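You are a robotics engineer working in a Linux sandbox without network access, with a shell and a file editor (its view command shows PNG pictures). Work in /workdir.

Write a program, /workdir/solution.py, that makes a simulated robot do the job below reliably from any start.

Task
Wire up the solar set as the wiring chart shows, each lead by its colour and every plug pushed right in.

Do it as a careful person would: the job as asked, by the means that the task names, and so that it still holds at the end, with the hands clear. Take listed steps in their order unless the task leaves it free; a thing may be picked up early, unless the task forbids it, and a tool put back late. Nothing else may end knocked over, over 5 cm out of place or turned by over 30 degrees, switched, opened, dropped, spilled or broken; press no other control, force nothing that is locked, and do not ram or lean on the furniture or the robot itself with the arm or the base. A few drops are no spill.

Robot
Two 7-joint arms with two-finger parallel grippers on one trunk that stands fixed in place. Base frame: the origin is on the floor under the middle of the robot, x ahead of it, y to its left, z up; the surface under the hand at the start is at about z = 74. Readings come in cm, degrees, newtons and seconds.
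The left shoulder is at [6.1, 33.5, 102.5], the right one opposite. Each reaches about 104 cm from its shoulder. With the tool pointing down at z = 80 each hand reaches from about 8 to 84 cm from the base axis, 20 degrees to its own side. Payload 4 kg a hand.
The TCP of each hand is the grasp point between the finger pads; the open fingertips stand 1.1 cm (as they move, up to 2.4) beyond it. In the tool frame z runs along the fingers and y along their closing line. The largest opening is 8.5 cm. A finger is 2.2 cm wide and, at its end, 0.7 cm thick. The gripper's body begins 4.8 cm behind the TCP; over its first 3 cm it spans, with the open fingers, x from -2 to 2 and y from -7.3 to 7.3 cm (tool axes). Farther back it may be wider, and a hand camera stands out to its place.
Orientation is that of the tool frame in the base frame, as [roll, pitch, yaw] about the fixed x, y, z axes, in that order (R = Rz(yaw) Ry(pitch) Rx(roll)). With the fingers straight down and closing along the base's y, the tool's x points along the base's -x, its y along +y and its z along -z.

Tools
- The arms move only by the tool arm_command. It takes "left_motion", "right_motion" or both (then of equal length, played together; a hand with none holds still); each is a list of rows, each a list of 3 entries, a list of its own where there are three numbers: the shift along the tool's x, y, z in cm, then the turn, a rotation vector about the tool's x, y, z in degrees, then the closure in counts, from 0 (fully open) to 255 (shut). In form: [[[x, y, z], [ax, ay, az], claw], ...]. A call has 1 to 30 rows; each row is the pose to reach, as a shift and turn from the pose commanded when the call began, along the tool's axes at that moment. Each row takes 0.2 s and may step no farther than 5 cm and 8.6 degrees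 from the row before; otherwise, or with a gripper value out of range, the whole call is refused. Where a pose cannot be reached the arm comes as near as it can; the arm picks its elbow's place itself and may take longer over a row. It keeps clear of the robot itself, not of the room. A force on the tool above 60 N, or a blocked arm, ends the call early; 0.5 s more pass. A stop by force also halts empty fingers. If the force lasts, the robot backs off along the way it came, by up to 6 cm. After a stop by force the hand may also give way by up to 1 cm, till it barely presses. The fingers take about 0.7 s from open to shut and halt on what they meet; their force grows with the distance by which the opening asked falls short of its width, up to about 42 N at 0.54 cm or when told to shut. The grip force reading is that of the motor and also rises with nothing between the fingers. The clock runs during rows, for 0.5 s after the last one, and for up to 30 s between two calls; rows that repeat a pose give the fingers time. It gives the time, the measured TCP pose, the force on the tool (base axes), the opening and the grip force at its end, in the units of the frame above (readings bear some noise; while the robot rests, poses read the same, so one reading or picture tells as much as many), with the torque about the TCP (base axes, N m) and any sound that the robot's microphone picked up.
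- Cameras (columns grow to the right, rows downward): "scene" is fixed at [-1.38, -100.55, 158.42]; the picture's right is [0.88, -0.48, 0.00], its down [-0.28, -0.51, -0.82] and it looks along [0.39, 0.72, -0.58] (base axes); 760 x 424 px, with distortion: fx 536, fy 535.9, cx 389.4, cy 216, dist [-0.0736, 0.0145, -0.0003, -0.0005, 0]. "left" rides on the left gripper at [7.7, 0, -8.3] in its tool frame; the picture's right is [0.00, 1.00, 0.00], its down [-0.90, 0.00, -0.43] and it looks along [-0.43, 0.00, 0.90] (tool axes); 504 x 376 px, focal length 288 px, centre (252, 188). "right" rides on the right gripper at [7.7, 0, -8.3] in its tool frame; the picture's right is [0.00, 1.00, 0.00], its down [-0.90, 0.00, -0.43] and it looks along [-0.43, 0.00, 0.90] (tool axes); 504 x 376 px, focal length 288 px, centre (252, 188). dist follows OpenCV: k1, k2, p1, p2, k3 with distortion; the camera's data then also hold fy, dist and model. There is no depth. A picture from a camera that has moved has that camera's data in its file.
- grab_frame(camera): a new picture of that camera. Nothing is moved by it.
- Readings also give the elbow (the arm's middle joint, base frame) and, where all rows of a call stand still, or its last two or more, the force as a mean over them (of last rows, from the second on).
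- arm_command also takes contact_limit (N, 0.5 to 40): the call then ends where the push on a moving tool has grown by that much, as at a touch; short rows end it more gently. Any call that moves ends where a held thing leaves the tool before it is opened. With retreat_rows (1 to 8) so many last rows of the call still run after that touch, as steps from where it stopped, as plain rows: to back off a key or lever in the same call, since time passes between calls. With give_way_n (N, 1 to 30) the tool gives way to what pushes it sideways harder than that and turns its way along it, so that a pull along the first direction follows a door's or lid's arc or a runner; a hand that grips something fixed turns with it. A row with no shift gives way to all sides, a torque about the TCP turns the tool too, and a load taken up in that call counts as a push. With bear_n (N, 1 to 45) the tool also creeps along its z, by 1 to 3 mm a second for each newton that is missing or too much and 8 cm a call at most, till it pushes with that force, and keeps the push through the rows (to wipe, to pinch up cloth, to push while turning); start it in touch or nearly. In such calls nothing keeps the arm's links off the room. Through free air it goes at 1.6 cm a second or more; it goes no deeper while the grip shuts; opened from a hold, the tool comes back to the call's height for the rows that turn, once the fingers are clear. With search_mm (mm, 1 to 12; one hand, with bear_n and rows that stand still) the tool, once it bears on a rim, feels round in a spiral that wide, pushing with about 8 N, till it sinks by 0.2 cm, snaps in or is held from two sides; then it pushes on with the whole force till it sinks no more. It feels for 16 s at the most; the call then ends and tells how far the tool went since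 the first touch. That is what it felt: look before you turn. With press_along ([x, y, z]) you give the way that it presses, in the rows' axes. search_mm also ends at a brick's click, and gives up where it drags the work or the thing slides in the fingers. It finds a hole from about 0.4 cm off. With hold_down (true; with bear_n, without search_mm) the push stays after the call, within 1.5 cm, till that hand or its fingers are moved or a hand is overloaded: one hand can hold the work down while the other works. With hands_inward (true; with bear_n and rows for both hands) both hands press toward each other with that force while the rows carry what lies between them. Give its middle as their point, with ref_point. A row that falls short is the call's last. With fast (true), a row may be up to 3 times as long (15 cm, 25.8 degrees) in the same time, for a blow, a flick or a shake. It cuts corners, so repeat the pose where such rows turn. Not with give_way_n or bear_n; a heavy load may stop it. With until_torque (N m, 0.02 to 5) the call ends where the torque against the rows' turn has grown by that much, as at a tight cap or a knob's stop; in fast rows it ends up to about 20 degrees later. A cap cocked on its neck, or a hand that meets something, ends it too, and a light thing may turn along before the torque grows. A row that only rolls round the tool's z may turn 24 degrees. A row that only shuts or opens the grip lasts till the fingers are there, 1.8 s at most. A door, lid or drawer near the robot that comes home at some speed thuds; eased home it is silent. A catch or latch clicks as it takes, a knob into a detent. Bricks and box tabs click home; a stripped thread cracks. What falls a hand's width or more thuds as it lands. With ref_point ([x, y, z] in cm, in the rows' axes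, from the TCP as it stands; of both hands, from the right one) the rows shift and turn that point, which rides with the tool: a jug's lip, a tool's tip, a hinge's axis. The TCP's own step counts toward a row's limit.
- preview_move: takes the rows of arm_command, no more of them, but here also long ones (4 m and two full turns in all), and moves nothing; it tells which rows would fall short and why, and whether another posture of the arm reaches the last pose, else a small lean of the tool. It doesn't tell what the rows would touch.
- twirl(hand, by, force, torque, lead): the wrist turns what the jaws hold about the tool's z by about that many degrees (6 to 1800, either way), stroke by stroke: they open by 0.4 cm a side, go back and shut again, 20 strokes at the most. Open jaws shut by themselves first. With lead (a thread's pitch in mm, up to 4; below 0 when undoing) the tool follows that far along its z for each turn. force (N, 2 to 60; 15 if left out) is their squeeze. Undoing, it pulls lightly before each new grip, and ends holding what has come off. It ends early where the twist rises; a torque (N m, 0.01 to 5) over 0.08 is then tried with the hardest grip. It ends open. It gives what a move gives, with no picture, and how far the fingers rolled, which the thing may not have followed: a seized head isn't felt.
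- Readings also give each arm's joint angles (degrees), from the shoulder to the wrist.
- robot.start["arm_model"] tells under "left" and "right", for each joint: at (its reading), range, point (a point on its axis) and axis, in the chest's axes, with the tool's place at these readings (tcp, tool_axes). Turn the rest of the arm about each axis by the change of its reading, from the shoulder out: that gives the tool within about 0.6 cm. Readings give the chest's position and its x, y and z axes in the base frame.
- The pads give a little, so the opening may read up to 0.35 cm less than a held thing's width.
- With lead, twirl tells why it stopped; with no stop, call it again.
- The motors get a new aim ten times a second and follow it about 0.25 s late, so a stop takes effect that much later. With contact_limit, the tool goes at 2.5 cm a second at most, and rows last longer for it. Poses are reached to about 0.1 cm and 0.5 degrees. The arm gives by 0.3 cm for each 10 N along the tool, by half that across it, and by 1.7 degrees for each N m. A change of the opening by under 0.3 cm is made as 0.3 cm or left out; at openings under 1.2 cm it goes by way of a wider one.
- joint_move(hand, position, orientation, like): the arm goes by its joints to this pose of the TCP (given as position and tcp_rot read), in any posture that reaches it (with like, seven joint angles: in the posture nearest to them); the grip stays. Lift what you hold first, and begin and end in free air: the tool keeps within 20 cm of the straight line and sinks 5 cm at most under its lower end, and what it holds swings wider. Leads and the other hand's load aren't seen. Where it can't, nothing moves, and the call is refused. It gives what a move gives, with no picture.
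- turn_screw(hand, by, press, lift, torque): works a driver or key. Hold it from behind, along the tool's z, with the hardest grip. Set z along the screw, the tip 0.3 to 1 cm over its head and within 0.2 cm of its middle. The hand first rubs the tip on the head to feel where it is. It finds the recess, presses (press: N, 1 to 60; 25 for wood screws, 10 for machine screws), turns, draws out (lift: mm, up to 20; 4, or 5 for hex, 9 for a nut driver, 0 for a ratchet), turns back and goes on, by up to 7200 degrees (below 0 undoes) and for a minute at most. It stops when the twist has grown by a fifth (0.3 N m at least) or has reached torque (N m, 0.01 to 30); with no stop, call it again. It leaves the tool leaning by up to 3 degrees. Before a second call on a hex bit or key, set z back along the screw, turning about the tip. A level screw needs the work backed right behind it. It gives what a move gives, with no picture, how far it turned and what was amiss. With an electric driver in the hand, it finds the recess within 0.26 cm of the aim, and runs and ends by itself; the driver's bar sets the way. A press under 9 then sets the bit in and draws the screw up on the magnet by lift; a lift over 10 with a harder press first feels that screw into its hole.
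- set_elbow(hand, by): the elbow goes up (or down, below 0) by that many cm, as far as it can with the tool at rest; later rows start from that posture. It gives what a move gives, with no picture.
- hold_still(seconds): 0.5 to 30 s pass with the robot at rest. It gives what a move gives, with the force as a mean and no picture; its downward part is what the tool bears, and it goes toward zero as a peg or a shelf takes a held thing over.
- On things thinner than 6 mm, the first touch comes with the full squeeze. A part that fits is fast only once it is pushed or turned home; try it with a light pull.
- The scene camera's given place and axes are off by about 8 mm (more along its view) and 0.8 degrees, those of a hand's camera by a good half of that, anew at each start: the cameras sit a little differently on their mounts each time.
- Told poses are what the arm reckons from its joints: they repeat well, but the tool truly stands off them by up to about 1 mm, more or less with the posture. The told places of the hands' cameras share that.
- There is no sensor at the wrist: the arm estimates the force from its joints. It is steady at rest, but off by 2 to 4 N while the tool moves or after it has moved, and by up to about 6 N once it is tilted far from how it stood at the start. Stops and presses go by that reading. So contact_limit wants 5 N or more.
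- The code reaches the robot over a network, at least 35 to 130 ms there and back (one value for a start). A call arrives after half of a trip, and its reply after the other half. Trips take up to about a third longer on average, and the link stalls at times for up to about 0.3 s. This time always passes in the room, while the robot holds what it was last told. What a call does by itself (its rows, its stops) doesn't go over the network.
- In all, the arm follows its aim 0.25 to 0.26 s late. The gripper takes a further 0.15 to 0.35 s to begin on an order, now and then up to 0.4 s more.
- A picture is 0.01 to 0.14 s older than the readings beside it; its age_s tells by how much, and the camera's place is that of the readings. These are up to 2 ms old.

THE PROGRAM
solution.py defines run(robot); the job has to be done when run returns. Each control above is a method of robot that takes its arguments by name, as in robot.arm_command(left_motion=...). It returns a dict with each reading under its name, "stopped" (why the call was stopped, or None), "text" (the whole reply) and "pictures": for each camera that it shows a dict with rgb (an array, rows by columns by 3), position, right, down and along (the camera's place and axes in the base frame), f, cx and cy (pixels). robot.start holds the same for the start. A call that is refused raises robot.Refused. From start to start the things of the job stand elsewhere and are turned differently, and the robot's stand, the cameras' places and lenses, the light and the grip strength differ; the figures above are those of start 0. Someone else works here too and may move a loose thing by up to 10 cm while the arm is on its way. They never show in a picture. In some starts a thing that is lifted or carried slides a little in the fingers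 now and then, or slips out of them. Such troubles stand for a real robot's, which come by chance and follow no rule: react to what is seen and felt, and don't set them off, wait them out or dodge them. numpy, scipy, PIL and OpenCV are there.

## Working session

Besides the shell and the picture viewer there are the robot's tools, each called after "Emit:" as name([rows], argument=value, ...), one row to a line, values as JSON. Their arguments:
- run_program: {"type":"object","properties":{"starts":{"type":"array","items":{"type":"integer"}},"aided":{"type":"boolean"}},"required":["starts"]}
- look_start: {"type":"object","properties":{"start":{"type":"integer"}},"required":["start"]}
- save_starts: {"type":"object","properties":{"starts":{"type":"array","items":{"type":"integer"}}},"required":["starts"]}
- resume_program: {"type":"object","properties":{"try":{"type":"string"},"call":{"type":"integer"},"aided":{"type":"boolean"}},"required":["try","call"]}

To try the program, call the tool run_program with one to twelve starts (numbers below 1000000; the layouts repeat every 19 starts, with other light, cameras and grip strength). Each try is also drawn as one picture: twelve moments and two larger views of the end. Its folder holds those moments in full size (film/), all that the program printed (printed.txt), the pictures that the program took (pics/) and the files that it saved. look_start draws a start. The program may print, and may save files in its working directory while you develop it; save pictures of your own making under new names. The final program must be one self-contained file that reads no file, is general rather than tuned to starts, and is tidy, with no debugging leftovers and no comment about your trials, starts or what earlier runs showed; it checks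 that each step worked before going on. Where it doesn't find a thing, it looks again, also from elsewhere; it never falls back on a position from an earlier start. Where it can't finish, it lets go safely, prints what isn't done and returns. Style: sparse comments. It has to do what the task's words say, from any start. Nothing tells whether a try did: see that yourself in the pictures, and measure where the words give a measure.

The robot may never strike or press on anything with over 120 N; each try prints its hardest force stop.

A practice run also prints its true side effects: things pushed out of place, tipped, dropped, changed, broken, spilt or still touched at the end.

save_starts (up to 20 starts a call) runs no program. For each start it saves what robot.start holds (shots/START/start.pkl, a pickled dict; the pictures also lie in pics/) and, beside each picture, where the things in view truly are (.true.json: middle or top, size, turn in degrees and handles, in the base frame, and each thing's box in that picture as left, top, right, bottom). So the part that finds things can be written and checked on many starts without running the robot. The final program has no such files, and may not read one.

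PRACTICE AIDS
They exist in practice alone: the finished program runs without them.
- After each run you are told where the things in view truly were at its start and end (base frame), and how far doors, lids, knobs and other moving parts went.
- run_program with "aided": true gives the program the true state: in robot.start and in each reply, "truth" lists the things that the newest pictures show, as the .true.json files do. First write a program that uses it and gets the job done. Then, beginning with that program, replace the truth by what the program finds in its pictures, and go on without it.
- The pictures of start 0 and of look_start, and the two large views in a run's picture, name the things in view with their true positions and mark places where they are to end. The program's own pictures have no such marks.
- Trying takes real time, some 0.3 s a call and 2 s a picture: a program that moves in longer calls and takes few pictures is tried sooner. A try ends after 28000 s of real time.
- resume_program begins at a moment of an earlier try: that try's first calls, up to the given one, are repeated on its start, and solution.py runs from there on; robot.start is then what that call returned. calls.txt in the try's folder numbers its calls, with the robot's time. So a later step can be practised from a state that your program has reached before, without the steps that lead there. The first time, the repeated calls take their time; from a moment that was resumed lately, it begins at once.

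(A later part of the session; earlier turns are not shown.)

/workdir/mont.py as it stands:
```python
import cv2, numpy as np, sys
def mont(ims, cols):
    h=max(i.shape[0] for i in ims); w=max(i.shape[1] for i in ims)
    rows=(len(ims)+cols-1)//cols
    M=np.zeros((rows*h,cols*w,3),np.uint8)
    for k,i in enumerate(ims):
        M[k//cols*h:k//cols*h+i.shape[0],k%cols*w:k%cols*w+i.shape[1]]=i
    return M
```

View /workdir/view/a.png

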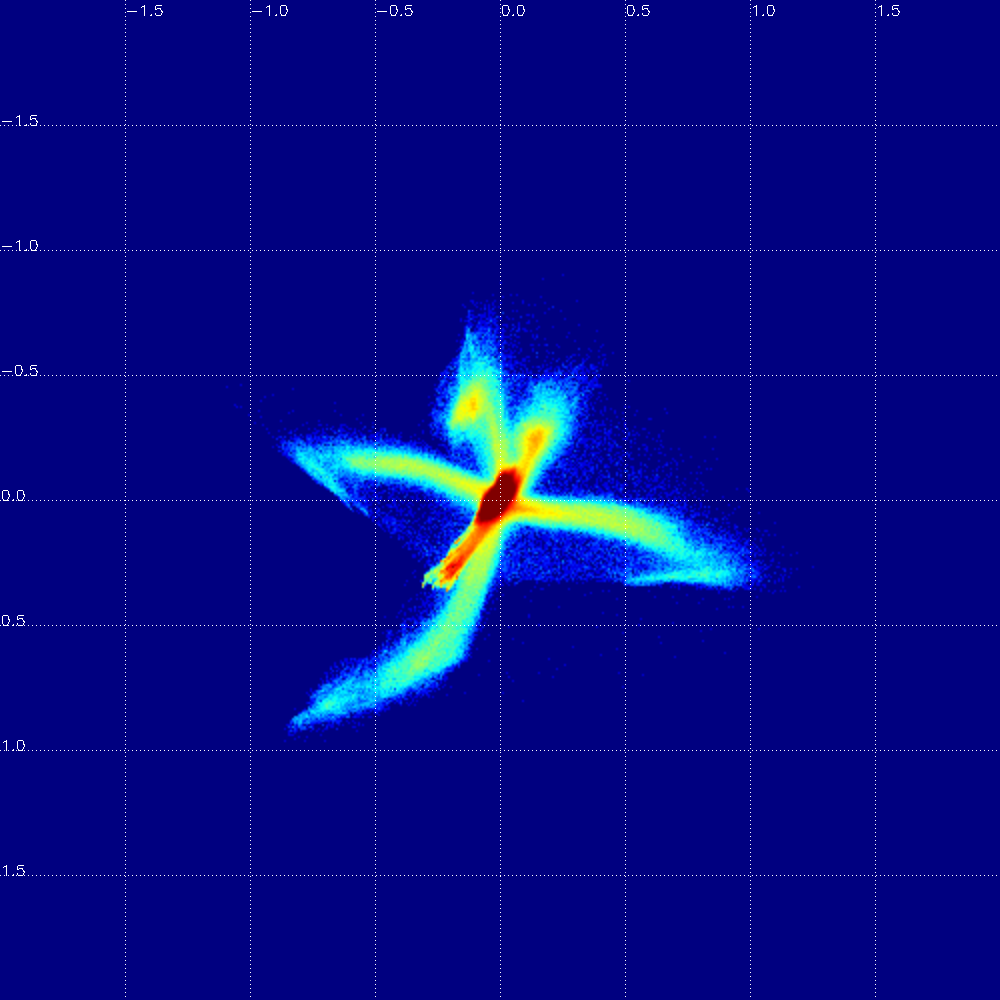

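```bash
mkdir -p /workdir/src; cd /workdir; cat > src/a_head.py <<'E'
"""Wires up the solar set as its chart shows.

Lengths are in cm, angles in degrees. The work is planned in the board's frame: its origin is on
the table under the leftmost socket, x points into the boxes, y to the left and z up.
A place is (x, y, z, yaw, pitch, roll); the hand's place is that of its shut fingertips, with x
pointing away from its camera and z up the fingers.
"""
import itertools

import cv2
import numpy as np
from scipy import ndimage, optimize, spatial
from scipy.spatial.transform import Rotation

CHART = {
    'yellow': ('solar panel out', 'controller solar'),
    'red': ('battery out', 'controller batt'),
    'black': ('controller load', 'fuse hub in'),
    'white': ('fuse hub 2', 'bed lamp in'),
    'blue': ('fuse hub 4', 'fan in'),
    'orange': ('fuse hub 1', 'door lamp in'),
    'green': ('fuse hub 3', 'tap pump in'),
}
SOCKETS = {name: np.array([0.0, -along, 5.0]) for name, along in {
    'solar panel out': 0.0, 'battery out': 11.5, 'controller solar': 20.2, 'controller batt': 24.0,
    'controller load': 27.8, 'bed lamp in': 35.0, 'fuse hub in': 41.8, 'fuse hub 1': 45.3,
    'fuse hub 2': 48.8, 'fuse hub 3': 52.3, 'fuse hub 4': 55.8, 'fan in': 62.5,
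    'door lamp in': 70.5, 'tap pump in': 78.5}.items()}
ROW = np.array(list(SOCKETS.values()))
TABLE_HEIGHT = 74.0
TABLE = (-29.5, -1.0, -100.0, 26.0)     # its free part: x from, x to, y from, y to

# The parts of a plug, as (x, radius) at both ends, from the middle of its body.
BODY = ((-1.3, 0.6), (1.3, 0.6))
TAIL = ((-2.35, 0.28), (-1.3, 0.4))
PIN = ((1.3, 0.28), (2.25, 0.28))

# Chroma (log red/green, log blue/green) of the leads, relative to that of the table.
CHROMA = {'yellow': (-0.14, -0.45), 'red': (0.75, 0.22), 'blue': (-0.55, 0.75),
          'orange': (0.2, -0.3), 'green': (-0.65, -0.18), 'white': (-0.22, 0.3),
          'black': (-0.22, 0.3)}
COLOURS = list(CHROMA)

TCP = np.array([[-1, 0, 0, 0], [0, 1, 0, 0], [0, 0, -1, 2.38], [0, 0, 0, 1]])
GRIP_TILT = 12.0
GAP = 2.2
SHUT = 0.0


class Trouble(Exception):
    pass


def frame(place):
    x, y, z, yaw, pitch, roll = np.r_[place, np.zeros(6 - len(place))]
    pose = np.eye(4)
    pose[:3, :3] = Rotation.from_euler('ZXY', [yaw, roll, -pitch], degrees=True).as_matrix()
    pose[:3, 3] = x, y, z
    return pose


def place_of(pose, near_yaw=0.0):
    yaw, roll, dip = Rotation.from_matrix(pose[:3, :3]).as_euler('ZXY', degrees=True)
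    return np.r_[pose[:3, 3], near_yaw + wrap(yaw - near_yaw), -dip, roll]


def wrap(angle):
    return (angle + 180) % 360 - 180


def apply(pose, points):
    return np.asarray(points, float) @ pose[:3, :3].T + pose[:3, 3]


def shifted(place, x=0.0, y=0.0, z=0.0, yaw=0.0):
    return np.asarray(place, float) + [x, y, z, yaw, 0, 0]


def heading(yaw):
    return np.array([np.cos(np.radians(yaw)), np.sin(np.radians(yaw))])


def on_table(points, margin=0.0):
    x, y = points[..., 0], points[..., 1]
    return (x > TABLE[0] + margin) & (x < TABLE[1]) & (y > TABLE[2] + margin) & (y < TABLE[3] - margin)


E
cat > src/b_vision.py <<'E'
# ---------------------------------------------------------------- pictures

class View:
    """A picture from a hand's camera; its arm knows where the camera truly sits."""

    def __init__(self, arm, picture):
        self.arm, self.rgb, self.told_f = arm, picture['rgb'], picture['f']
        self.centre = np.array([picture['cx'], picture['cy']]) - 0.5
        self.told = np.eye(4)
        axes = np.array([picture['right'], picture['down'], picture['along']]).T
        self.told[:3, :3] = Rotation.from_matrix(axes).as_matrix()
        self.told[:3, 3] = picture['position']
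        self.opening = arm.opening
        self.painted = None
        self.update()

    def update(self):
        to_board = np.linalg.inv(self.arm.board)
        self.pose = to_board @ self.told @ frame(self.arm.camera_error[:6])
        self.inverse = np.linalg.inv(self.pose)
        self.hand = to_board @ self.told @ np.linalg.inv(self.arm.mount)
        self.f = self.told_f * (1 + self.arm.camera_error[6] / 100)

    def project(self, points):
        q = apply(self.inverse, points)
        return q[..., :2] / np.maximum(q[..., 2:], 0.5) * self.f + self.centre

    def on_level(self, pixels, z):
        rays = np.insert((pixels - self.centre) / self.f, 2, 1, axis=-1) @ self.pose[:3, :3].T
        return self.pose[:3, 3] + rays * (z - self.pose[2, 3]) / np.minimum(rays[..., 2:], -1e-3)

    def sample(self, image, points):
        uv = self.project(points).astype(np.float32)
        return cv2.remap(image, uv[..., 0], uv[..., 1], cv2.INTER_LINEAR)

    def scale(self, point):
        return self.f / apply(self.inverse, point)[2]

    def unhidden(self):
        """1 where the fingers don't hide the picture."""
        mask = np.ones(self.rgb.shape[:2], np.uint8)
        w = self.opening / 2
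        pad = [(1.2, w - 0.03, -0.1), (1.2, w + 0.8, -0.1), (1.2, w + 1.4, 0.5),
               (1.3, w + 1.7, 3.9), (1.2, w - 0.03, 3.9)]
        link = [(1.6, w - 0.03, 3.4), (1.6, w + 3.7, 3.8), (2.1, 7.3, 9.0), (2.1, 0.4, 9.0)]
        for part, side in itertools.product((pad, link), (1, -1)):
            corners = [(x * face, y * side, z) for x, y, z in part for face in (1, -1)]
            outline = cv2.convexHull((self.project(apply(self.hand, corners)) * 8).astype(np.int32))
            cv2.fillConvexPoly(mask, outline, 0, shift=3)
        return mask.astype(np.float32)

    def paint(self):
        """How much each pixel looks like each lead, from 0 (table) to about 1."""
        if self.painted is None:
            self.free = self.unhidden()
            pixels = np.stack(np.mgrid[:self.rgb.shape[0], :self.rgb.shape[1]][::-1], axis=-1)
            self.table = on_table(self.on_level(pixels, 0.3)) & (self.free > 0)
            logs = np.log(cv2.GaussianBlur(self.rgb.astype(np.float32), (0, 0), 0.7) + 10)
            chroma, light = logs[..., [0, 2]] - logs[..., 1:2], logs.mean(axis=2)
            if self.table.sum() > 15000:
                self.arm.wood = np.median(chroma[self.table], axis=0), np.median(light[self.table])
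            chroma, light = chroma - self.arm.wood[0], light - self.arm.wood[1]
            self.painted = {}
            for colour, (a, b) in CHROMA.items():
                amount = (chroma[..., 0] * a + chroma[..., 1] * b) / (a * a + b * b)
                aside = np.abs(chroma[..., 0] * b - chroma[..., 1] * a) / (a * a + b * b)
                amount *= np.clip(2.0 - aside / np.maximum(0.27 * amount, 0.17), 0, 1)
                if colour in ('white', 'black'):
                    amount *= np.clip((1.95 - amount) / 0.4, 0, 1)
                    amount *= np.clip(0.5 + (light if colour == 'white' else -light) / 0.25, 0, 1)
                if colour == 'blue':
                    amount *= np.clip((amount - 0.42) / 0.16, 0, 1)
                self.painted[colour] = (np.clip(amount, 0, 2.5) * self.free).astype(np.float32)
        return self.painted

    def others(self, colour):
        paint = self.paint()
        strongest = np.max([paint[c] for c in COLOURS if c != colour], axis=0)
        return ((strongest > 0.55) & (strongest > paint[colour])).astype(np.float32)


# ---------------------------------------------------------------- the board

def dark_spots(view):
    """Places at the sockets' height where a dark spot has a light ring round it."""
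    grey = cv2.GaussianBlur(view.rgb.min(axis=2).astype(np.float32), (0, 0), 0.7)
    v, u = np.nonzero((grey == ndimage.minimum_filter(grey, 3))
                      & (ndimage.maximum_filter(grey, 9) > grey + 30))
    points = view.on_level(np.c_[u, v], ROW[0, 2])
    depth = apply(view.inverse, points)[:, 2]
    radii = np.linspace(0.2, 0.65, 6)[:, None, None] * view.f / depth
    angles = np.radians(np.arange(0, 360, 30))[:, None]
    ring = ndimage.map_coordinates(grey, [v + radii * np.sin(angles), u + radii * np.cos(angles)], order=1)
    rise = ring.max(axis=0) - grey[v, u]
    return points[(depth < 75) & (rise.min(axis=0) > np.maximum(22, 0.4 * rise.max(axis=0))), :2]


def match_row(spots):
    """Where the row of sockets fits the spots best, and about how many of them agree."""
    best = 0.0, None
    if len(spots):
        tree = spatial.cKDTree(spots)
        for yaw in range(-90, 91):
            row = apply(frame([0, 0, 0, yaw]), ROW)[:, :2]
            origins = (spots[:, None] - row[1::2]).reshape(-1, 2)
            misses = tree.query(origins[:, None] + row, distance_upper_bound=3)[0]
            votes = np.exp(-(misses / 1.2) ** 2).sum(axis=1)
            if votes.max() > best[0]:
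                best = votes.max(), np.r_[origins[votes.argmax()], 0, yaw]
    return best


def find_ring(view, socket, reach):
    """The middle of an empty socket on the boxes' front plane, or None."""
    cell, radius = 0.04, 14
    uv = view.project(socket)
    if (uv < 12).any() or (uv > 2 * view.centre - 12).any() or not 6 < view.scale(socket) < 40:
        return None
    span = np.arange(-round(reach / cell) - radius, round(reach / cell) + radius + 1) * cell
    z, y = np.meshgrid(span, span, indexing='ij')
    patch = view.sample(view.rgb, socket + np.stack([0 * y, y, z], axis=-1)).mean(axis=2, dtype=np.float32)
    r = np.hypot(*np.mgrid[-radius:radius + 1, -radius:radius + 1])
    ring = cv2.GaussianBlur(np.clip(r - 0.3 / cell + 0.5, 0, 1).astype(np.float32), (0, 0), 1.5)
    fit = cv2.matchTemplate(patch, ring, cv2.TM_CCOEFF_NORMED, mask=(r < radius - 0.5).astype(np.float32))
    fit = np.nan_to_num(fit, posinf=0, neginf=0)
    i, j = np.unravel_index(fit.argmax(), fit.shape)
    if fit[i, j] < 0.88 or not 0 < min(i, j) <= max(i, j) < len(fit) - 1:
        return None
    if np.ptp(patch[i:i + 2 * radius + 1, j:j + 2 * radius + 1][r < radius - 2]) < 25:
        return None
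    dz, dy = ((a - c) / (2 * (a - 2 * b + c)) for a, b, c in (fit[i - 1:i + 2, j], fit[i, j - 1:j + 2]))
    return socket + [0, span[j + radius] + dy * cell, span[i + radius] + dz * cell]


def adjust(arm, views, reach):
    """Fits the board's place and the camera's error to the sockets seen; gives the misses in px."""
    seen = []
    for view in views:
        rings = [(socket, find_ring(view, socket, reach)) for socket in ROW]
        rings = np.array([pair for pair in rings if pair[1] is not None])
        if len(rings) >= 2:
            seen.append((view, rings[:, 0], view.project(rings[:, 1])))

    def misses(state):
        arm.board, arm.camera_error = frame(state[:4]), state[4:]
        for view in views:
            view.update()
        return np.concatenate([(view.project(sockets) - pixels).ravel() for view, sockets, pixels in seen]
                              + [state[4:] / [1.5, 1.5, 2.5, 1.5, 1.5, 1.5, 0.6],
                                 [(state[2] - TABLE_HEIGHT) / 1.5]])

    start = np.r_[place_of(arm.board)[:4], arm.camera_error]
    fit = optimize.least_squares(misses, start, loss='cauchy', f_scale=reach, diff_step=None)
    return len(seen), np.abs(misses(fit.x)[:-8])


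# ---------------------------------------------------------------- plugs

def outline_distance(view, pose, part, pixels):
    """Distance in px of pixels from the outline of a part of a plug, below 0 inside it."""
    turn = np.radians(np.arange(0, 360, 15))
    rims = [np.c_[np.full(24, x), r * np.cos(turn), r * np.sin(turn)] for x, r in part]
    points = view.project(apply(pose, np.concatenate(rims)))
    axis = points[24:].mean(axis=0) - points[:24].mean(axis=0)
    flanks = np.radians([84, 87, 93, 96, 264, 267, 273, 276])
    angles = np.arctan2(axis[1], axis[0]) + np.r_[turn, flanks]
    normals = np.array([np.cos(angles), np.sin(angles)])
    return (pixels @ normals - (points @ normals).max(axis=0)).max(axis=1)


class Patch:
    """The pixels round a plug in one view, to compare its outline with."""

    def __init__(self, view, colour, pose, margin):
        self.view = view
        scale = view.scale(pose[:3, 3])
        middle, size = view.project(pose[:3, 3]), (3.0 + margin) * scale
        low = np.maximum(middle - size, 0).astype(int)
        high = np.minimum(middle + size, 2 * view.centre).astype(int)
        pixels = np.mgrid[low[0]:max(low[0], high[0]), low[1]:max(low[1], high[1])].reshape(2, -1).T
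        body, tail, pin = (outline_distance(view, pose, part, pixels) for part in (BODY, TAIL, PIN))
        cord = outline_distance(view, pose, ((-3.8, 0.9), (-2.75, 0.6)), pixels)
        at = pixels[:, 1], pixels[:, 0]
        paint = view.paint()[colour][at]
        keep = (np.minimum(body, tail) < margin * scale) & (cord > 0) & (view.free[at] > 0)
        keep &= view.others(colour)[at] == 0
        if colour in ('white', 'black'):
            keep &= (pin > 0.1 * scale) | (body < 0)
        core = keep & (body < -0.15 * scale)
        self.seen = core.sum() / max(1, (body < -0.15 * scale).sum())
        full = np.clip(np.percentile(paint[core], 40), 0.6, 2.0) if core.sum() > 5 else 1.0
        self.pixels, self.paint = pixels[keep].astype(float), np.minimum(paint[keep] / full, 1)

    def drawn(self, pose, grow=0.0):
        distance = np.minimum(*(outline_distance(self.view, pose, part, self.pixels) for part in (BODY, TAIL)))
        return 0.5 - 0.5 * np.tanh((distance - grow) / 1.6)

    def overlap(self, pose):
        drawn = self.drawn(pose)
        return np.minimum(drawn, self.paint).sum() / max(1.0, np.maximum(drawn, self.paint).sum())


def fit_plug(views, colour, pose, sigma, margins=(0.7, 0.35)):
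    """Fits a plug's outline to the views. Sigma: how far each of x, y, z, yaw, pitch may differ."""
    sigma = np.array(sigma, float)
    free, change = sigma > 0, np.zeros(5)

    def moved(values):
        change[free] = values[:free.sum()]
        return pose @ frame(change)

    def misses(values, patches):
        now = moved(values)
        return np.concatenate([p.drawn(now, grow) - p.paint for p, grow in zip(patches, values[free.sum():])]
                              + [values[:free.sum()] / sigma[free], values[free.sum():] / 0.7])

    values = np.zeros(free.sum() + len(views))
    steps = np.r_[np.array([0.1, 0.1, 0.1, 3, 3])[free], np.ones(len(views))]
    for margin in margins:
        patches = [Patch(view, colour, moved(values), margin) for view in views]
        values = optimize.least_squares(lambda v: misses((v - 100) * steps, patches), values / steps + 100,
                                        diff_step=5e-4, max_nfev=15, ftol=1e-3).x
        values = (values - 100) * steps
    return moved(values), min(p.overlap(moved(values)) * (p.seen > 0.3) for p in patches)


CELL = 0.15


def top_down(view, image, z, box=TABLE):
    x, y = np.meshgrid(np.arange(box[0], box[1], CELL), np.arange(box[2], box[3], CELL), indexing='ij')
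    points = np.stack([x, y, np.full_like(x, z)], axis=-1)
    return view.sample(image, points), points


def find_plugs(view, colour):
    """The plugs of one colour that lie on the table in this view, best first."""
    paint, points = top_down(view, np.minimum(view.paint()[colour], 1) * view.table, 0.6)
    thick = cv2.GaussianBlur(paint, (0, 0), 0.45 / CELL)
    peaks = np.argwhere((thick > 0.45) & (thick == ndimage.maximum_filter(thick, 13)))
    body = np.mgrid[-1.1:1.2:0.22, -0.35:0.4:0.35].reshape(2, -1).T
    flanks = np.array([(x, y) for x in np.arange(-1.2, 2.1, 0.4) for y in (-1.05, 1.05)] + [(2.7, 0), (3.1, 0)] * 3)
    tail = np.array([(x, 0) for x in np.arange(-2.9, -1.5, 0.2)])
    trials = np.array(list(itertools.product(np.arange(-0.9, 1, 0.3), (-0.15, 0, 0.15), range(0, 360, 8))))
    along = heading(trials[:, 2]).T
    across = along @ [[0, 1], [-1, 0]]
    plugs = []
    for peak in sorted(peaks, key=lambda p: -thick[tuple(p)])[:8]:
        def mean_at(shape):
            xy = ((shape[:, :1] + trials[:, 0])[..., None] * along + (shape[:, 1:] + trials[:, 1])[..., None] * across)
            return ndimage.map_coordinates(paint, np.moveaxis(peak + xy / CELL, -1, 0), order=1).mean(axis=0)

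        score = mean_at(body) - 1.2 * mean_at(flanks) + 0.4 * mean_at(tail)
        k = score.argmax()
        xy = points[tuple(peak)][:2] + trials[k, 0] * along[k] + trials[k, 1] * across[k]
        if score[k] > 0.55 and all(np.linalg.norm(xy - p[:2, 3]) > 1.1 for p, _ in plugs):
            pose, overlap = fit_plug([view], colour, frame([*xy, 0.6, trials[k, 2]]), [1, 1, 0, 20, 0], (0.6,))
            if overlap > 0.58 and all(np.linalg.norm(pose[:2, 3] - p[:2, 3]) > 1.1 for p, _ in plugs):
                plugs.append((pose, overlap))
    return sorted(plugs, key=lambda plug: -plug[1])


E
cat > src/c_arm.py <<'E'
# ---------------------------------------------------------------- the arms

def hull_points():
    """Points on the hand's surface, in its own frame, with the fingers nearly shut."""
    chains = [[(1.1, 1.8, 0), (1.1, 2.3, 0.6), (1.3, 2.5, 3.6), (1.5, 4.5, 4.3), (2, 6.9, 9.3), (2, 6.9, 10)],
              [(2.8, 2.8, 12.5), (2.8, 2.8, 34)], [(3.9, 0, 12.5), (3.9, 0, 34)], [(0, 4.2, 10.5), (0, 4.2, 34)]]
    points = [np.linspace(a, b, 5) * (x, y, 1) for chain in chains for a, b in zip(chain, chain[1:])
              for x in (1, -1) for y in (1, -1)]
    fittings = [(5.4, 1.5, 10.9), (5.4, 1.5, 14.4), (-9.1, 1.5, 10.7), (-10.2, 1.5, 12.9), (-6.6, 1.5, 11.7),
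                (-9.2, 4.7, 16.3), (-9.2, 4.7, 19)]
    return np.concatenate(points + [np.array(fittings) * (1, y, 1) for y in (1, -1)])


HULL = hull_points()


def is_clear(place, seated=(), margin=0.4):
    """Whether the hand keeps off the board, what stands on it and the plugs in the given sockets."""
    x, y, z = apply(frame(place), HULL).T
    x = x + margin
    top = np.select([x > 13, x > 7, x > 2.2, x > 0, x > -0.7], [99, 22, 19.5, 11, 1.1], -9)
    if ((z < top + margin) & (((y < 9.5) & (y > -87)) | (x > 13))).any():
        return False
    return not any(((x > -4.2) & (np.abs(y - SOCKETS[name][1]) < 1.2) & (np.abs(z - 5) < 1.3)).any() for name in seated)


def between(path, step, turn):
    """Places along a path, without its first one, at most a step or a turn apart."""
    places = []
    for a, b in zip(path, path[1:]):
        count = max(np.linalg.norm(b[:3] - a[:3]) / step, np.linalg.norm(b[3:] - a[3:]) / turn, 1)
        places += list(np.linspace(a, b, int(np.ceil(count)) + 1)[1:])
    return places


class Arm:
    """One arm with its camera, and its own reckoning of where the board stands."""

    def __init__(self, cell, side):
        self.cell, self.robot, self.side = cell, cell.robot, side
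        self.sign = 1 if side == 'left' else -1
        self.model = self.robot.start['arm_model'][side]
        self.board = frame([0, 0, TABLE_HEIGHT])
        self.camera_error, self.mount = np.zeros(7), np.eye(4)
        self.calibrated, self.wood = None, None
        self.claw = self.opening
        self.aim = self.measured()
        self.mount = np.linalg.inv(self.measured()) @ View(self, self.robot.start['pictures'][side]).told
        self.yaw = place_of(self.aim)[3]
        self.shoulder = np.array(self.robot.start['chest position']) + self.model['point'][1]

    def reading(self, name):
        return np.array(self.cell.reply[f'{self.side}_{name}'], float)

    @property
    def opening(self):
        return float(self.reading('opening'))

    def measured(self):
        """The hand's pose in the base frame."""
        pose = frame(self.reading('position'))
        pose[:3, :3] = Rotation.from_euler('xyz', self.reading('tcp_rot'), degrees=True).as_matrix()
        return pose @ np.linalg.inv(TCP)

    def in_board(self, pose):
        """The place of a pose in the base frame; its yaw counts the wrist's whole turns."""
        return place_of(np.linalg.inv(self.board) @ pose, self.yaw - place_of(self.board)[3])

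    @property
    def place(self):
        return self.in_board(self.aim)

    @property
    def actual(self):
        return self.in_board(self.measured())

    def force(self):
        return self.board[:3, :3].T @ self.reading('contact_force')

    def rows(self, places):
        start = np.linalg.inv(self.aim @ TCP)
        claw = int(np.clip(round((8.55 - self.claw) * 29.8), 0, 255)) if self.claw else 255
        steps = [start @ self.board @ frame(place) @ TCP for place in places]
        return [[step[:3, 3].tolist(), Rotation.from_matrix(step[:3, :3]).as_rotvec(degrees=True).tolist(), claw]
                for step in steps]

    def send(self, places, **options):
        """One call; False if it was stopped."""
        reply = self.robot.arm_command(**{f'{self.side}_motion': self.rows(places)}, **options)
        self.cell.reply = reply
        self.aim = self.board @ frame(places[-1])
        self.yaw = places[-1][3] + place_of(self.board)[3]
        if reply['stopped']:
            self.resume()
        return not reply['stopped']

    def resume(self):
        """Takes the measured pose as the one commanded."""
        self.aim = self.measured()
        wrist = float(self.reading('joint angles')[6])
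        self.yaw = place_of(self.aim, self.azimuth(self.aim) + self.sign * (180 - wrist))[3]

    def move(self, *path, step=4.0, rest=1):
        """Goes through the places in free air; False if the hand didn't get there."""
        places = between([self.place, *path], step, 8.0)
        before = places[-2] if len(places) > 1 else self.place
        places[-1:] = [before + share * (places[-1] - before) for share in (0.6, 0.9) + (1,) * (1 + rest)]
        for part in np.array_split(np.array(places), -(-len(places) // 30)):
            if not self.send(part):
                return False
        miss = self.actual - self.place
        if np.linalg.norm(miss[:3]) > 0.8 or np.abs(miss[3:]).max() > 3:
            self.resume()
            return False
        return True

    def settle(self, place, step=2.0):
        """Like move, but to within a fraction of a millimetre."""
        arrived = self.move(place, step=step, rest=2)
        miss = self.actual - place
        if arrived and (np.abs(miss[:3]).max() > 0.07 or np.abs(miss[3:]).max() > 0.6):
            self.resume()
            arrived = self.move(place, rest=1)
        return arrived

    def grip(self, opening):
        self.claw = opening
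        self.send([self.place])
        return self.opening

    def look(self):
        return View(self, self.robot.grab_frame(camera=self.side)['pictures'][self.side])

    def wrist(self, pose):
        return apply(pose, [0, 0, 33.3]) - self.shoulder

    def azimuth(self, pose):
        x, y, _ = self.wrist(pose)
        return np.degrees(np.arctan2(y, x))

    def strain(self, place):
        """Roughly how hard a place is on the arm: 0 is easy, inf is out of its reach."""
        pose = self.board @ frame(place)
        stretch = np.linalg.norm(self.wrist(pose))
        twist = abs(self.sign * (place[3] + place_of(self.board)[3] - self.azimuth(pose)) - 180)
        if not 27 < stretch < 72.3 or twist > 175 + min(40, 4 * (73 - stretch)):
            return np.inf
        return max(0, stretch - 68) * 10 + max(0, twist - 170) * 4

    def can_follow(self, path):
        """Whether the arm, from where it stands, keeps to the whole path."""
        places = between([self.place, *path], 40, 80)
        try:
            return 'fall short' not in self.robot.preview_move(**{f'{self.side}_motion': self.rows(places)})['text']
        except self.robot.Refused:
            return False

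    def aimed(self, target, distance, yaw, tilt):
        """The hand's place from which its camera sees a point just under the fingertips."""
        turned = frame([0, 0, 0, yaw, tilt])
        camera = target - apply(turned, distance * np.array([0.235, 0, -0.972]))
        return np.r_[camera - apply(turned, self.mount[:3, 3]), yaw, tilt, 0]

    def route(self, goal, start=None):
        """A path for the empty hand: up, across and down."""
        start = self.place if start is None else start
        for level in (10, 14, 18, 23, 28):
            over = [np.r_[p[:2], max(p[2], level), p[3:]] for p in (start, goal)]
            if all(is_clear(p, margin=1.5) for p in between(over, 3, 10)):
                break
        return [p for p, end in zip(over, (start, goal)) if p[2] > end[2] + 0.1] + [goal]

    def go(self, options):
        """Takes the empty hand to the easiest of the (cost, place) options; whole turns are free."""
        ranked = [(cost + self.strain(p) + 0.1 * abs(p[3] - self.place[3]), p) for cost, place in options
                  for p in (shifted(place, yaw=turn) for turn in (-360, 0, 360))]
        ranked = sorted((option for option in ranked if option[0] < np.inf), key=lambda option: option[0])
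        for _, place in ranked[:6]:
            if self.can_follow(self.route(place)) and self.move(*self.route(place)):
                return True
        return False

    def park(self):
        return self.go([(0, place_of(np.linalg.inv(self.board) @ frame([30, 42 * self.sign, 108, 45 * self.sign])))])

    def calibrate(self):
        """Looks at the sockets from several sides to learn the camera's error and the board's place."""
        shoulder = apply(np.linalg.inv(self.board), self.shoulder)
        middle = np.clip(shoulder[1] - 12 * self.sign, -58, -20)
        views, wanted = [], 7
        for side, distance, yaw, tilt, roll in ((0, 34, 0, 12, 0), (-14, 26, 0, 35, 0), (-10, 27, -38, 40, 0),
                                                (0, 25, 0, 52, 0), (14, 26, 0, 35, 0), (10, 27, 38, 40, 0),
                                                (-8, 30, 35, 25, 0), (8, 30, -20, 25, 0), (0, 30, 20, 40, 0),
                                                (-20, 30, -20, 40, 0), (20, 30, 20, 40, 0)):
            place = self.aimed(np.array([0, middle + side * self.sign, 5]), distance, yaw * self.sign, tilt)
            if len(views) < wanted and self.go([(0, place)]):
                self.move(self.place, rest=0)
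                views.append(self.look())
        self.calibrated = False
        if len(views) >= 4:
            for reach in (1.3, 0.8, 0.4):
                used, misses = adjust(self, views, reach)
            self.calibrated = used >= 4 and len(misses) >= 36 and np.percentile(misses, 85) < 1.0
        return self.calibrated


E
cat > dev_shim.py <<'E'


# ---- development only
import pickle as _pickle, time as _time, traceback as _tb
class _Rec:
    def __init__(s, robot):
        s.r=robot; s.Refused=robot.Refused; s.start=robot.start; s.log=[('start',{},s.pack(robot.start))]; s.t0=_time.time()
    def pack(s, reply):
        o=dict(reply)
        o['pictures']={c:dict(p,rgb=cv2.imencode('.png',p['rgb'])[1]) for c,p in reply.get('pictures',{}).items()}
        return o
    def __getattr__(s, name):
        def call(**kw):
            try: reply=getattr(s.r,name)(**kw)
            except s.Refused as e:
                s.log.append((name,kw,{'refused':str(e)})); print('REFUSED',name,e); raise
            s.log.append((name,kw,s.pack(reply)))
            if reply.get('stopped'): print('   [%d] STOPPED'%(len(s.log)-1),reply['stopped'][:110])
            return reply
        return call
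_REC=[None]
def dbg(*a):
    np.set_printoptions(precision=2,suppress=True,linewidth=200)
    r=_REC[0]
    print('  [%d]'%(len(r.log)-1 if r else 0),*[round(float(x),2) if isinstance(x,(float,np.floating)) else x for x in a])
_run=run
def run(robot):
    rec=_REC[0]=_Rec(robot)
    try: _run(rec)
    except Exception: print(_tb.format_exc())
    finally:
        _pickle.dump(rec.log,open('log.pkl','wb')); print('wall %.0f s, cpu %.0f s'%(_time.time()-rec.t0,_time.process_time()))
E
cat > t_paint.py <<'E'
import pickle,sys,time,json
exec(open('src/a_head.py').read()+open('src/b_vision.py').read()+open('src/c_arm.py').read())
from mont import mont
BGR={'yellow':(0,255,255),'red':(0,0,255),'blue':(255,80,0),'orange':(0,140,255),'green':(0,200,0),'white':(255,255,255),'black':(160,0,160)}
def labels(v):
    P=v.paint(); S=np.array([P[c] for c in COLOURS]); k=S.argmax(0); m=np.minimum(S.max(0),1)
    im=(np.array([BGR[c] for c in COLOURS])[k]*m[...,None]).astype(np.uint8); im[v.free==0]=(60,60,60)
    return im
class O: pass
if __name__=='__main__':
    co=pickle.load(open('coarse.pkl','rb')); ims=[]
    for k in range(19):
        s=pickle.load(open(f'shots/{k}/start.pkl','rb')); (_,yaw,org),_=co[k]
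        cell=O(); cell.robot=O(); cell.robot.start=s; cell.reply=s
        for c in ['left','right']:
            a=Arm(cell,c); a.board=frame([*org,74,yaw]); v=View(a,s['pictures'][c]); a.wood=(np.array([.23,-.3]),4.8)
            im=labels(v); t=time.time(); out=[]
            tr=[(x['name'],apply(np.linalg.inv(a.board),x['centre'])) for x in json.load(open(f'shots/{k}/pics/000_{c}.true.json'))['things'] if 'plug' in x['name']]
            for col in COLOURS:
                for p,o in find_plugs(v,col):
                    q=v.project(apply(p,[[0,0,0],[3,0,0]])).astype(int); cv2.arrowedLine(im,tuple(q[0]),tuple(q[1]),(255,255,0),1)
                    out.append('%s%.2f%s'%(col[:3],o,'' if abs(place_of(p)[3]-90)<50 else '!!!'))
            print(k,c,' '.join(out),round(time.time()-t,1))
            ims.append(im[::-1,::-1][110:])
    cv2.imwrite('view/a.png',mont(ims[:20],4)); cv2.imwrite('view/b.png',mont(ims[20:],4))
E
python3 t_paint.py
```

```text
0 left yel0.66!!! yel0.65!!! yel0.63!!! yel0.61 yel0.61!!! yel0.60!!! red0.83 red0.83 red0.63 red0.62!!! blu0.81 blu0.80 ora0.72 ora0.69!!! ora0.66 ora0.65!!! ora0.65 ora0.64!!! ora0.63 ora0.63!!! whi0.79 whi0.78 whi0.66 whi0.63!!! whi0.62 whi0.61 whi0.59!!! 0.5
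0 right yel0.73!!! yel0.73 yel0.67!!! yel0.66!!! red0.82 red0.81 red0.64 red0.64!!! red0.61 ora0.71!!! ora0.70!!! ora0.69 ora0.68 ora0.64!!! ora0.64 ora0.60 gre0.88 gre0.88 gre0.63 whi0.70!!! whi0.69 whi0.68!!! whi0.67!!! whi0.67 whi0.66 whi0.64 bla0.72 bla0.71 0.5
1 left yel0.68!!! yel0.68 yel0.67!!! yel0.67!!! yel0.67 yel0.66 yel0.64 yel0.62!!! red0.85 red0.70 blu0.81 blu0.80 ora0.80!!! ora0.72!!! ora0.71 ora0.69 ora0.69!!! ora0.62!!! ora0.59 whi0.75 whi0.73 whi0.72 whi0.70 whi0.61!!! bla0.68!!! bla0.63!!! bla0.60!!! bla0.59!!! 0.5
1 right yel0.76 yel0.71!!! yel0.67 yel0.64!!! red0.86 red0.86 red0.63!!! ora0.76 ora0.68 ora0.67!!! ora0.62!!! ora0.60!!! ora0.60 ora0.59 gre0.88 gre0.87 gre0.61!!! gre0.61!!! whi0.82 whi0.79 whi0.67 whi0.65 bla0.69 bla0.68 bla0.65 bla0.58!!! 0.5
2 left yel0.68!!! yel0.64!!! yel0.62!!! yel0.62!!! yel0.61!!! yel0.61!!! yel0.60!!! yel0.60!!! red0.83 red0.82 blu0.80 blu0.80 ora0.74 ora0.73 ora0.68!!! ora0.65!!! ora0.65 ora0.65!!! ora0.64 ora0.62 whi0.83!!! whi0.71 whi0.69 whi0.65!!! whi0.63!!! whi0.62!!! bla0.65!!! bla0.65 bla0.65 0.5
2 right yel0.80 yel0.76!!! yel0.76 yel0.75 yel0.73!!! yel0.72!!! yel0.70 yel0.70!!! red0.87 red0.84 ora0.75 ora0.75 ora0.69!!! ora0.69!!! ora0.64 ora0.62!!! ora0.61 gre0.86 gre0.67 gre0.62!!! whi0.83 whi0.80 whi0.70!!! whi0.68 whi0.68!!! whi0.66 bla0.73 bla0.69 0.5
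3 left yel0.71 yel0.67 yel0.64 yel0.64 yel0.63!!! yel0.62!!! red0.73!!! blu0.77 blu0.76 whi0.83 whi0.80 whi0.70 whi0.67!!! whi0.62!!! 0.3
3 right yel0.72 yel0.69!!! red0.85 red0.85 red0.64!!! blu0.78 ora0.71 ora0.69 ora0.64 ora0.64 ora0.64!!! ora0.64!!! ora0.62!!! gre0.85 gre0.83 whi0.81 whi0.79 whi0.68 whi0.62!!! whi0.61!!! whi0.59!!! whi0.59!!! bla0.74!!! bla0.67 bla0.65 0.5
4 left yel0.69!!! yel0.69 yel0.68 yel0.68!!! yel0.68!!! yel0.67!!! yel0.60 red0.85 red0.85 blu0.81 blu0.79 ora0.77 ora0.74 ora0.71!!! ora0.69 ora0.67!!! ora0.66!!! ora0.61!!! gre0.84!!! whi0.71 whi0.70 whi0.69 whi0.69 whi0.69 whi0.68 whi0.67!!! whi0.67 bla0.62 bla0.62!!! bla0.59!!! 0.5
4 right yel0.69!!! red0.81 red0.78 red0.61!!! ora0.68 ora0.67 ora0.64!!! ora0.63!!! gre0.84 gre0.83 gre0.61!!! whi0.80 whi0.79 whi0.67!!! whi0.65!!! whi0.65 whi0.63 whi0.63 whi0.62 bla0.59!!! 0.4
5 left yel0.67 yel0.64 yel0.64!!! yel0.61 yel0.61!!! yel0.60!!! yel0.60!!! yel0.60 red0.86 red0.78 blu0.78 blu0.77 ora0.76!!! ora0.76!!! ora0.69 ora0.68!!! ora0.68 ora0.60!!! ora0.58!!! whi0.76 whi0.75 whi0.71!!! whi0.71 whi0.69 whi0.63 whi0.63 bla0.60 0.5
5 right yel0.78 yel0.78!!! yel0.77!!! yel0.75!!! yel0.74!!! yel0.74!!! yel0.73 yel0.70!!! red0.82 red0.79 ora0.76 ora0.73 ora0.70!!! ora0.70!!! ora0.69 ora0.64!!! ora0.61!!! gre0.87 gre0.87 whi0.74 whi0.71 whi0.70 whi0.68!!! whi0.65!!! whi0.62 whi0.60!!! whi0.59 bla0.71!!! bla0.66 bla0.60!!! 0.5
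6 left yel0.70 yel0.70!!! yel0.69!!! yel0.69 yel0.67 yel0.67!!! yel0.65!!! yel0.63 red0.85 red0.79 blu0.77 blu0.77 ora0.73!!! ora0.71 ora0.70 ora0.64 gre0.81 gre0.79 whi0.73 whi0.71 whi0.68!!! whi0.68!!! whi0.67!!! whi0.66 whi0.65 whi0.65!!! bla0.65 bla0.61 0.5
6 right yel0.74!!! yel0.73!!! yel0.73!!! yel0.72 yel0.70!!! yel0.70!!! yel0.68!!! yel0.67 red0.81 red0.66!!! blu0.76 blu0.73 ora0.69!!! ora0.68!!! ora0.68!!! ora0.67 ora0.67 ora0.66!!! ora0.62 ora0.62!!! gre0.83 gre0.82 whi0.81 whi0.80 whi0.70 whi0.69!!! whi0.67!!! whi0.66!!! whi0.65!!! whi0.61 0.5
7 left yel0.69 yel0.66 yel0.66 yel0.63!!! yel0.62!!! yel0.60!!! yel0.59!!! red0.83 red0.82 blu0.77 blu0.77 ora0.74!!! ora0.72 ora0.71 ora0.69!!! ora0.69 ora0.65!!! ora0.62!!! ora0.62!!! whi0.71!!! whi0.69 whi0.69 whi0.69 whi0.66 whi0.63!!! whi0.61 bla0.65 bla0.65 bla0.59 bla0.59!!! bla0.58!!! 0.5
7 right yel0.75 yel0.69 yel0.67 red0.89 red0.84 ora0.79 ora0.71 ora0.71!!! ora0.67!!! ora0.66 ora0.65 ora0.63!!! gre0.86 gre0.85 gre0.60!!! whi0.65!!! bla0.62!!! bla0.62 bla0.62!!! bla0.61!!! bla0.61!!! bla0.59!!! bla0.59 bla0.58!!! 0.5
8 left yel0.68 yel0.66 yel0.64 yel0.63 yel0.63!!! yel0.61 yel0.60 red0.86 red0.85 blu0.82 blu0.82 blu0.61 ora0.72!!! ora0.70 ora0.70 ora0.69!!! ora0.67 ora0.62 ora0.61!!! whi0.80 whi0.78 whi0.64!!! whi0.63!!! whi0.63!!! whi0.61!!! whi0.60!!! whi0.59!!! 0.5
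8 right yel0.69 yel0.59!!! red0.84 red0.82 red0.63 red0.62!!! red0.60 red0.59!!! ora0.77 ora0.72!!! ora0.70 ora0.70!!! ora0.68!!! ora0.67!!! ora0.63!!! ora0.62!!! gre0.86 gre0.85 bla0.62!!! bla0.59 0.4
9 left yel0.72 yel0.70 yel0.69!!! yel0.66 yel0.66 yel0.65 yel0.63!!! yel0.61!!! red0.83 red0.81 blu0.76 blu0.75 ora0.71 ora0.70!!! ora0.68!!! ora0.67!!! ora0.67!!! ora0.62 ora0.62!!! gre0.85 gre0.84!!! whi0.76 whi0.71 whi0.68 whi0.68!!! whi0.65!!! whi0.65!!! whi0.62!!! whi0.62!!! bla0.65!!! 0.5
9 right yel0.72 yel0.61!!! yel0.60!!! red0.87 red0.83 ora0.65!!! ora0.64!!! ora0.64 ora0.63!!! ora0.61 ora0.60!!! gre0.80 gre0.77 whi0.74 whi0.64!!! bla0.61 bla0.59 0.4
10 left yel0.70 yel0.70 yel0.67!!! yel0.66!!! yel0.66!!! yel0.65!!! yel0.64!!! yel0.60!!! red0.84 red0.84 red0.64!!! blu0.81 blu0.81 ora0.78 ora0.77 ora0.67 ora0.67 ora0.67!!! ora0.66!!! ora0.66!!! ora0.65!!! whi0.74 whi0.68 whi0.60!!! 0.4
10 right red0.89 red0.88 ora0.74 ora0.70 ora0.64!!! ora0.62 ora0.61 ora0.61!!! ora0.59!!! gre0.84 gre0.83 bla0.71 bla0.70 0.3
11 left yel0.78 yel0.77 yel0.65!!! yel0.62!!! yel0.61!!! yel0.60!!! yel0.59!!! red0.84 red0.83 blu0.89 blu0.85 ora0.66 ora0.62 ora0.61!!! ora0.59!!! whi0.76 whi0.59!!! 0.5
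11 right yel0.77 yel0.76 yel0.72!!! yel0.71!!! yel0.71!!! yel0.65!!! red0.89 red0.84 ora0.72!!! ora0.72!!! ora0.71 ora0.69 ora0.66!!! ora0.65!!! ora0.64!!! ora0.62!!! gre0.86 gre0.82 whi0.82 whi0.81 whi0.68!!! whi0.67 whi0.65 whi0.65!!! whi0.65!!! whi0.62!!! bla0.77 bla0.69 bla0.68!!! bla0.68 bla0.64 bla0.64 0.5
12 left yel0.67!!! yel0.66!!! yel0.64 yel0.64 yel0.63 yel0.63!!! yel0.59!!! red0.86 red0.84 red0.59!!! blu0.85 blu0.82 ora0.72 ora0.70!!! ora0.67 ora0.67 ora0.66 ora0.62 whi0.75 whi0.75 whi0.66!!! whi0.65!!! whi0.64!!! whi0.63 whi0.63!!! whi0.59!!! 0.5
12 right yel0.69 yel0.68!!! yel0.67 yel0.65!!! yel0.65!!! red0.91 red0.90 ora0.70 ora0.62!!! ora0.61 ora0.60!!! ora0.60!!! gre0.85 gre0.85 whi0.86 whi0.84 whi0.59!!! bla0.70 bla0.60!!! 0.5
13 left yel0.72 yel0.67 yel0.67 yel0.65!!! yel0.64!!! yel0.64!!! yel0.64 yel0.63!!! red0.85 red0.84 blu0.77 blu0.75 ora0.78!!! ora0.72!!! ora0.69 ora0.68!!! ora0.68 ora0.65 whi0.80 whi0.79 whi0.68!!! whi0.64 whi0.63!!! whi0.61!!! bla0.69!!! bla0.67!!! 0.4
13 right yel0.73 yel0.62!!! red0.89 red0.88 ora0.67!!! ora0.65!!! ora0.63!!! ora0.62 ora0.62 ora0.58!!! gre0.81 gre0.78 whi0.67!!! whi0.65 whi0.65 whi0.63 whi0.59 bla0.69 bla0.65 bla0.63 bla0.60 bla0.59!!! 0.5
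14 left yel0.69!!! yel0.65!!! yel0.65!!! yel0.63 yel0.62 yel0.62!!! yel0.58 red0.87 red0.84 blu0.79 ora0.74!!! ora0.72 ora0.68 ora0.66!!! ora0.65 ora0.59!!! gre0.88 gre0.86 whi0.72!!! whi0.72 whi0.71!!! whi0.69 whi0.69!!! whi0.69 whi0.68!!! whi0.63!!! bla0.73!!! bla0.64 bla0.63 bla0.61 bla0.61!!! 0.5
14 right yel0.75 yel0.72!!! yel0.70!!! yel0.68!!! yel0.67!!! yel0.65!!! yel0.65!!! red0.90 red0.88 ora0.70!!! ora0.68!!! ora0.68 ora0.63!!! ora0.62 ora0.60 ora0.59!!! gre0.84 gre0.82 whi0.80 whi0.79 whi0.64!!! whi0.64 whi0.63!!! whi0.61!!! whi0.60 bla0.66 bla0.61 0.5
15 left yel0.71 yel0.66 yel0.65!!! yel0.65 yel0.65!!! yel0.63!!! yel0.63!!! yel0.60!!! red0.82 red0.81 red0.60!!! blu0.84 blu0.82 ora0.75 ora0.73 ora0.72!!! ora0.70!!! ora0.67 ora0.66!!! ora0.61!!! ora0.60!!! whi0.89 whi0.84 whi0.59!!! 0.4
15 right yel0.78 yel0.74!!! yel0.71 yel0.71!!! yel0.69!!! yel0.68 yel0.68!!! red0.90 red0.90 ora0.70 ora0.63 ora0.60 ora0.60!!! ora0.59 gre0.85 gre0.85 whi0.75 whi0.75 whi0.66!!! whi0.65!!! whi0.63 whi0.62!!! whi0.61 whi0.60!!! bla0.70!!! bla0.69 0.4
16 left yel0.72 yel0.67 yel0.62 yel0.60!!! yel0.60!!! red0.84 red0.84 blu0.86 blu0.84 ora0.74!!! ora0.71!!! ora0.70 ora0.68!!! ora0.67!!! ora0.66 ora0.64 whi0.82 whi0.67!!! 0.4
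16 right yel0.66 yel0.59!!! red0.88 red0.88 ora0.69!!! ora0.67!!! ora0.64 ora0.62!!! ora0.61!!! ora0.58 gre0.83 gre0.82 whi0.86 whi0.79 whi0.59!!! whi0.59!!! bla0.69 bla0.67 0.5
17 left yel0.71 yel0.67!!! yel0.66!!! yel0.65!!! yel0.64!!! yel0.64!!! yel0.61!!! red0.84 red0.82 blu0.81 blu0.81 ora0.70 ora0.70 ora0.67 ora0.67 ora0.65!!! ora0.65 ora0.64 ora0.60!!! whi0.77 whi0.74 whi0.67 whi0.66!!! whi0.65!!! whi0.65!!! whi0.65!!! whi0.64 bla0.72 bla0.65!!! bla0.62 bla0.62 bla0.62 bla0.59 0.6
17 right yel0.77 yel0.73!!! yel0.72!!! yel0.69!!! yel0.66!!! red0.87 red0.83 ora0.79 ora0.70 ora0.69!!! ora0.68 ora0.66!!! ora0.61!!! ora0.61 ora0.59!!! gre0.72!!! gre0.62!!! gre0.60!!! gre0.60 whi0.80 whi0.77 whi0.69!!! whi0.68 whi0.66 whi0.66 whi0.64!!! bla0.62 bla0.58 0.5
18 left yel0.67 yel0.67!!! yel0.62 yel0.62!!! yel0.61!!! yel0.61 yel0.60!!! red0.86 red0.85 blu0.78 blu0.78 ora0.76 ora0.69!!! ora0.68!!! ora0.64!!! ora0.63!!! whi0.79 whi0.79 whi0.74!!! whi0.70 whi0.69!!! whi0.68 whi0.67!!! whi0.65!!! bla0.74!!! bla0.67 bla0.65!!! 0.5
18 right yel0.79 yel0.77 yel0.72!!! yel0.69!!! yel0.63!!! red0.90 red0.89 ora0.71!!! ora0.68 ora0.68!!! ora0.65!!! ora0.64!!! ora0.61 ora0.59!!! gre0.84 gre0.83 whi0.81 whi0.79 whi0.72!!! whi0.69 whi0.69 whi0.67 whi0.61!!! bla0.77 bla0.72 bla0.66 bla0.65 bla0.60 bla0.60!!! bla0.58!!! 0.5
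```

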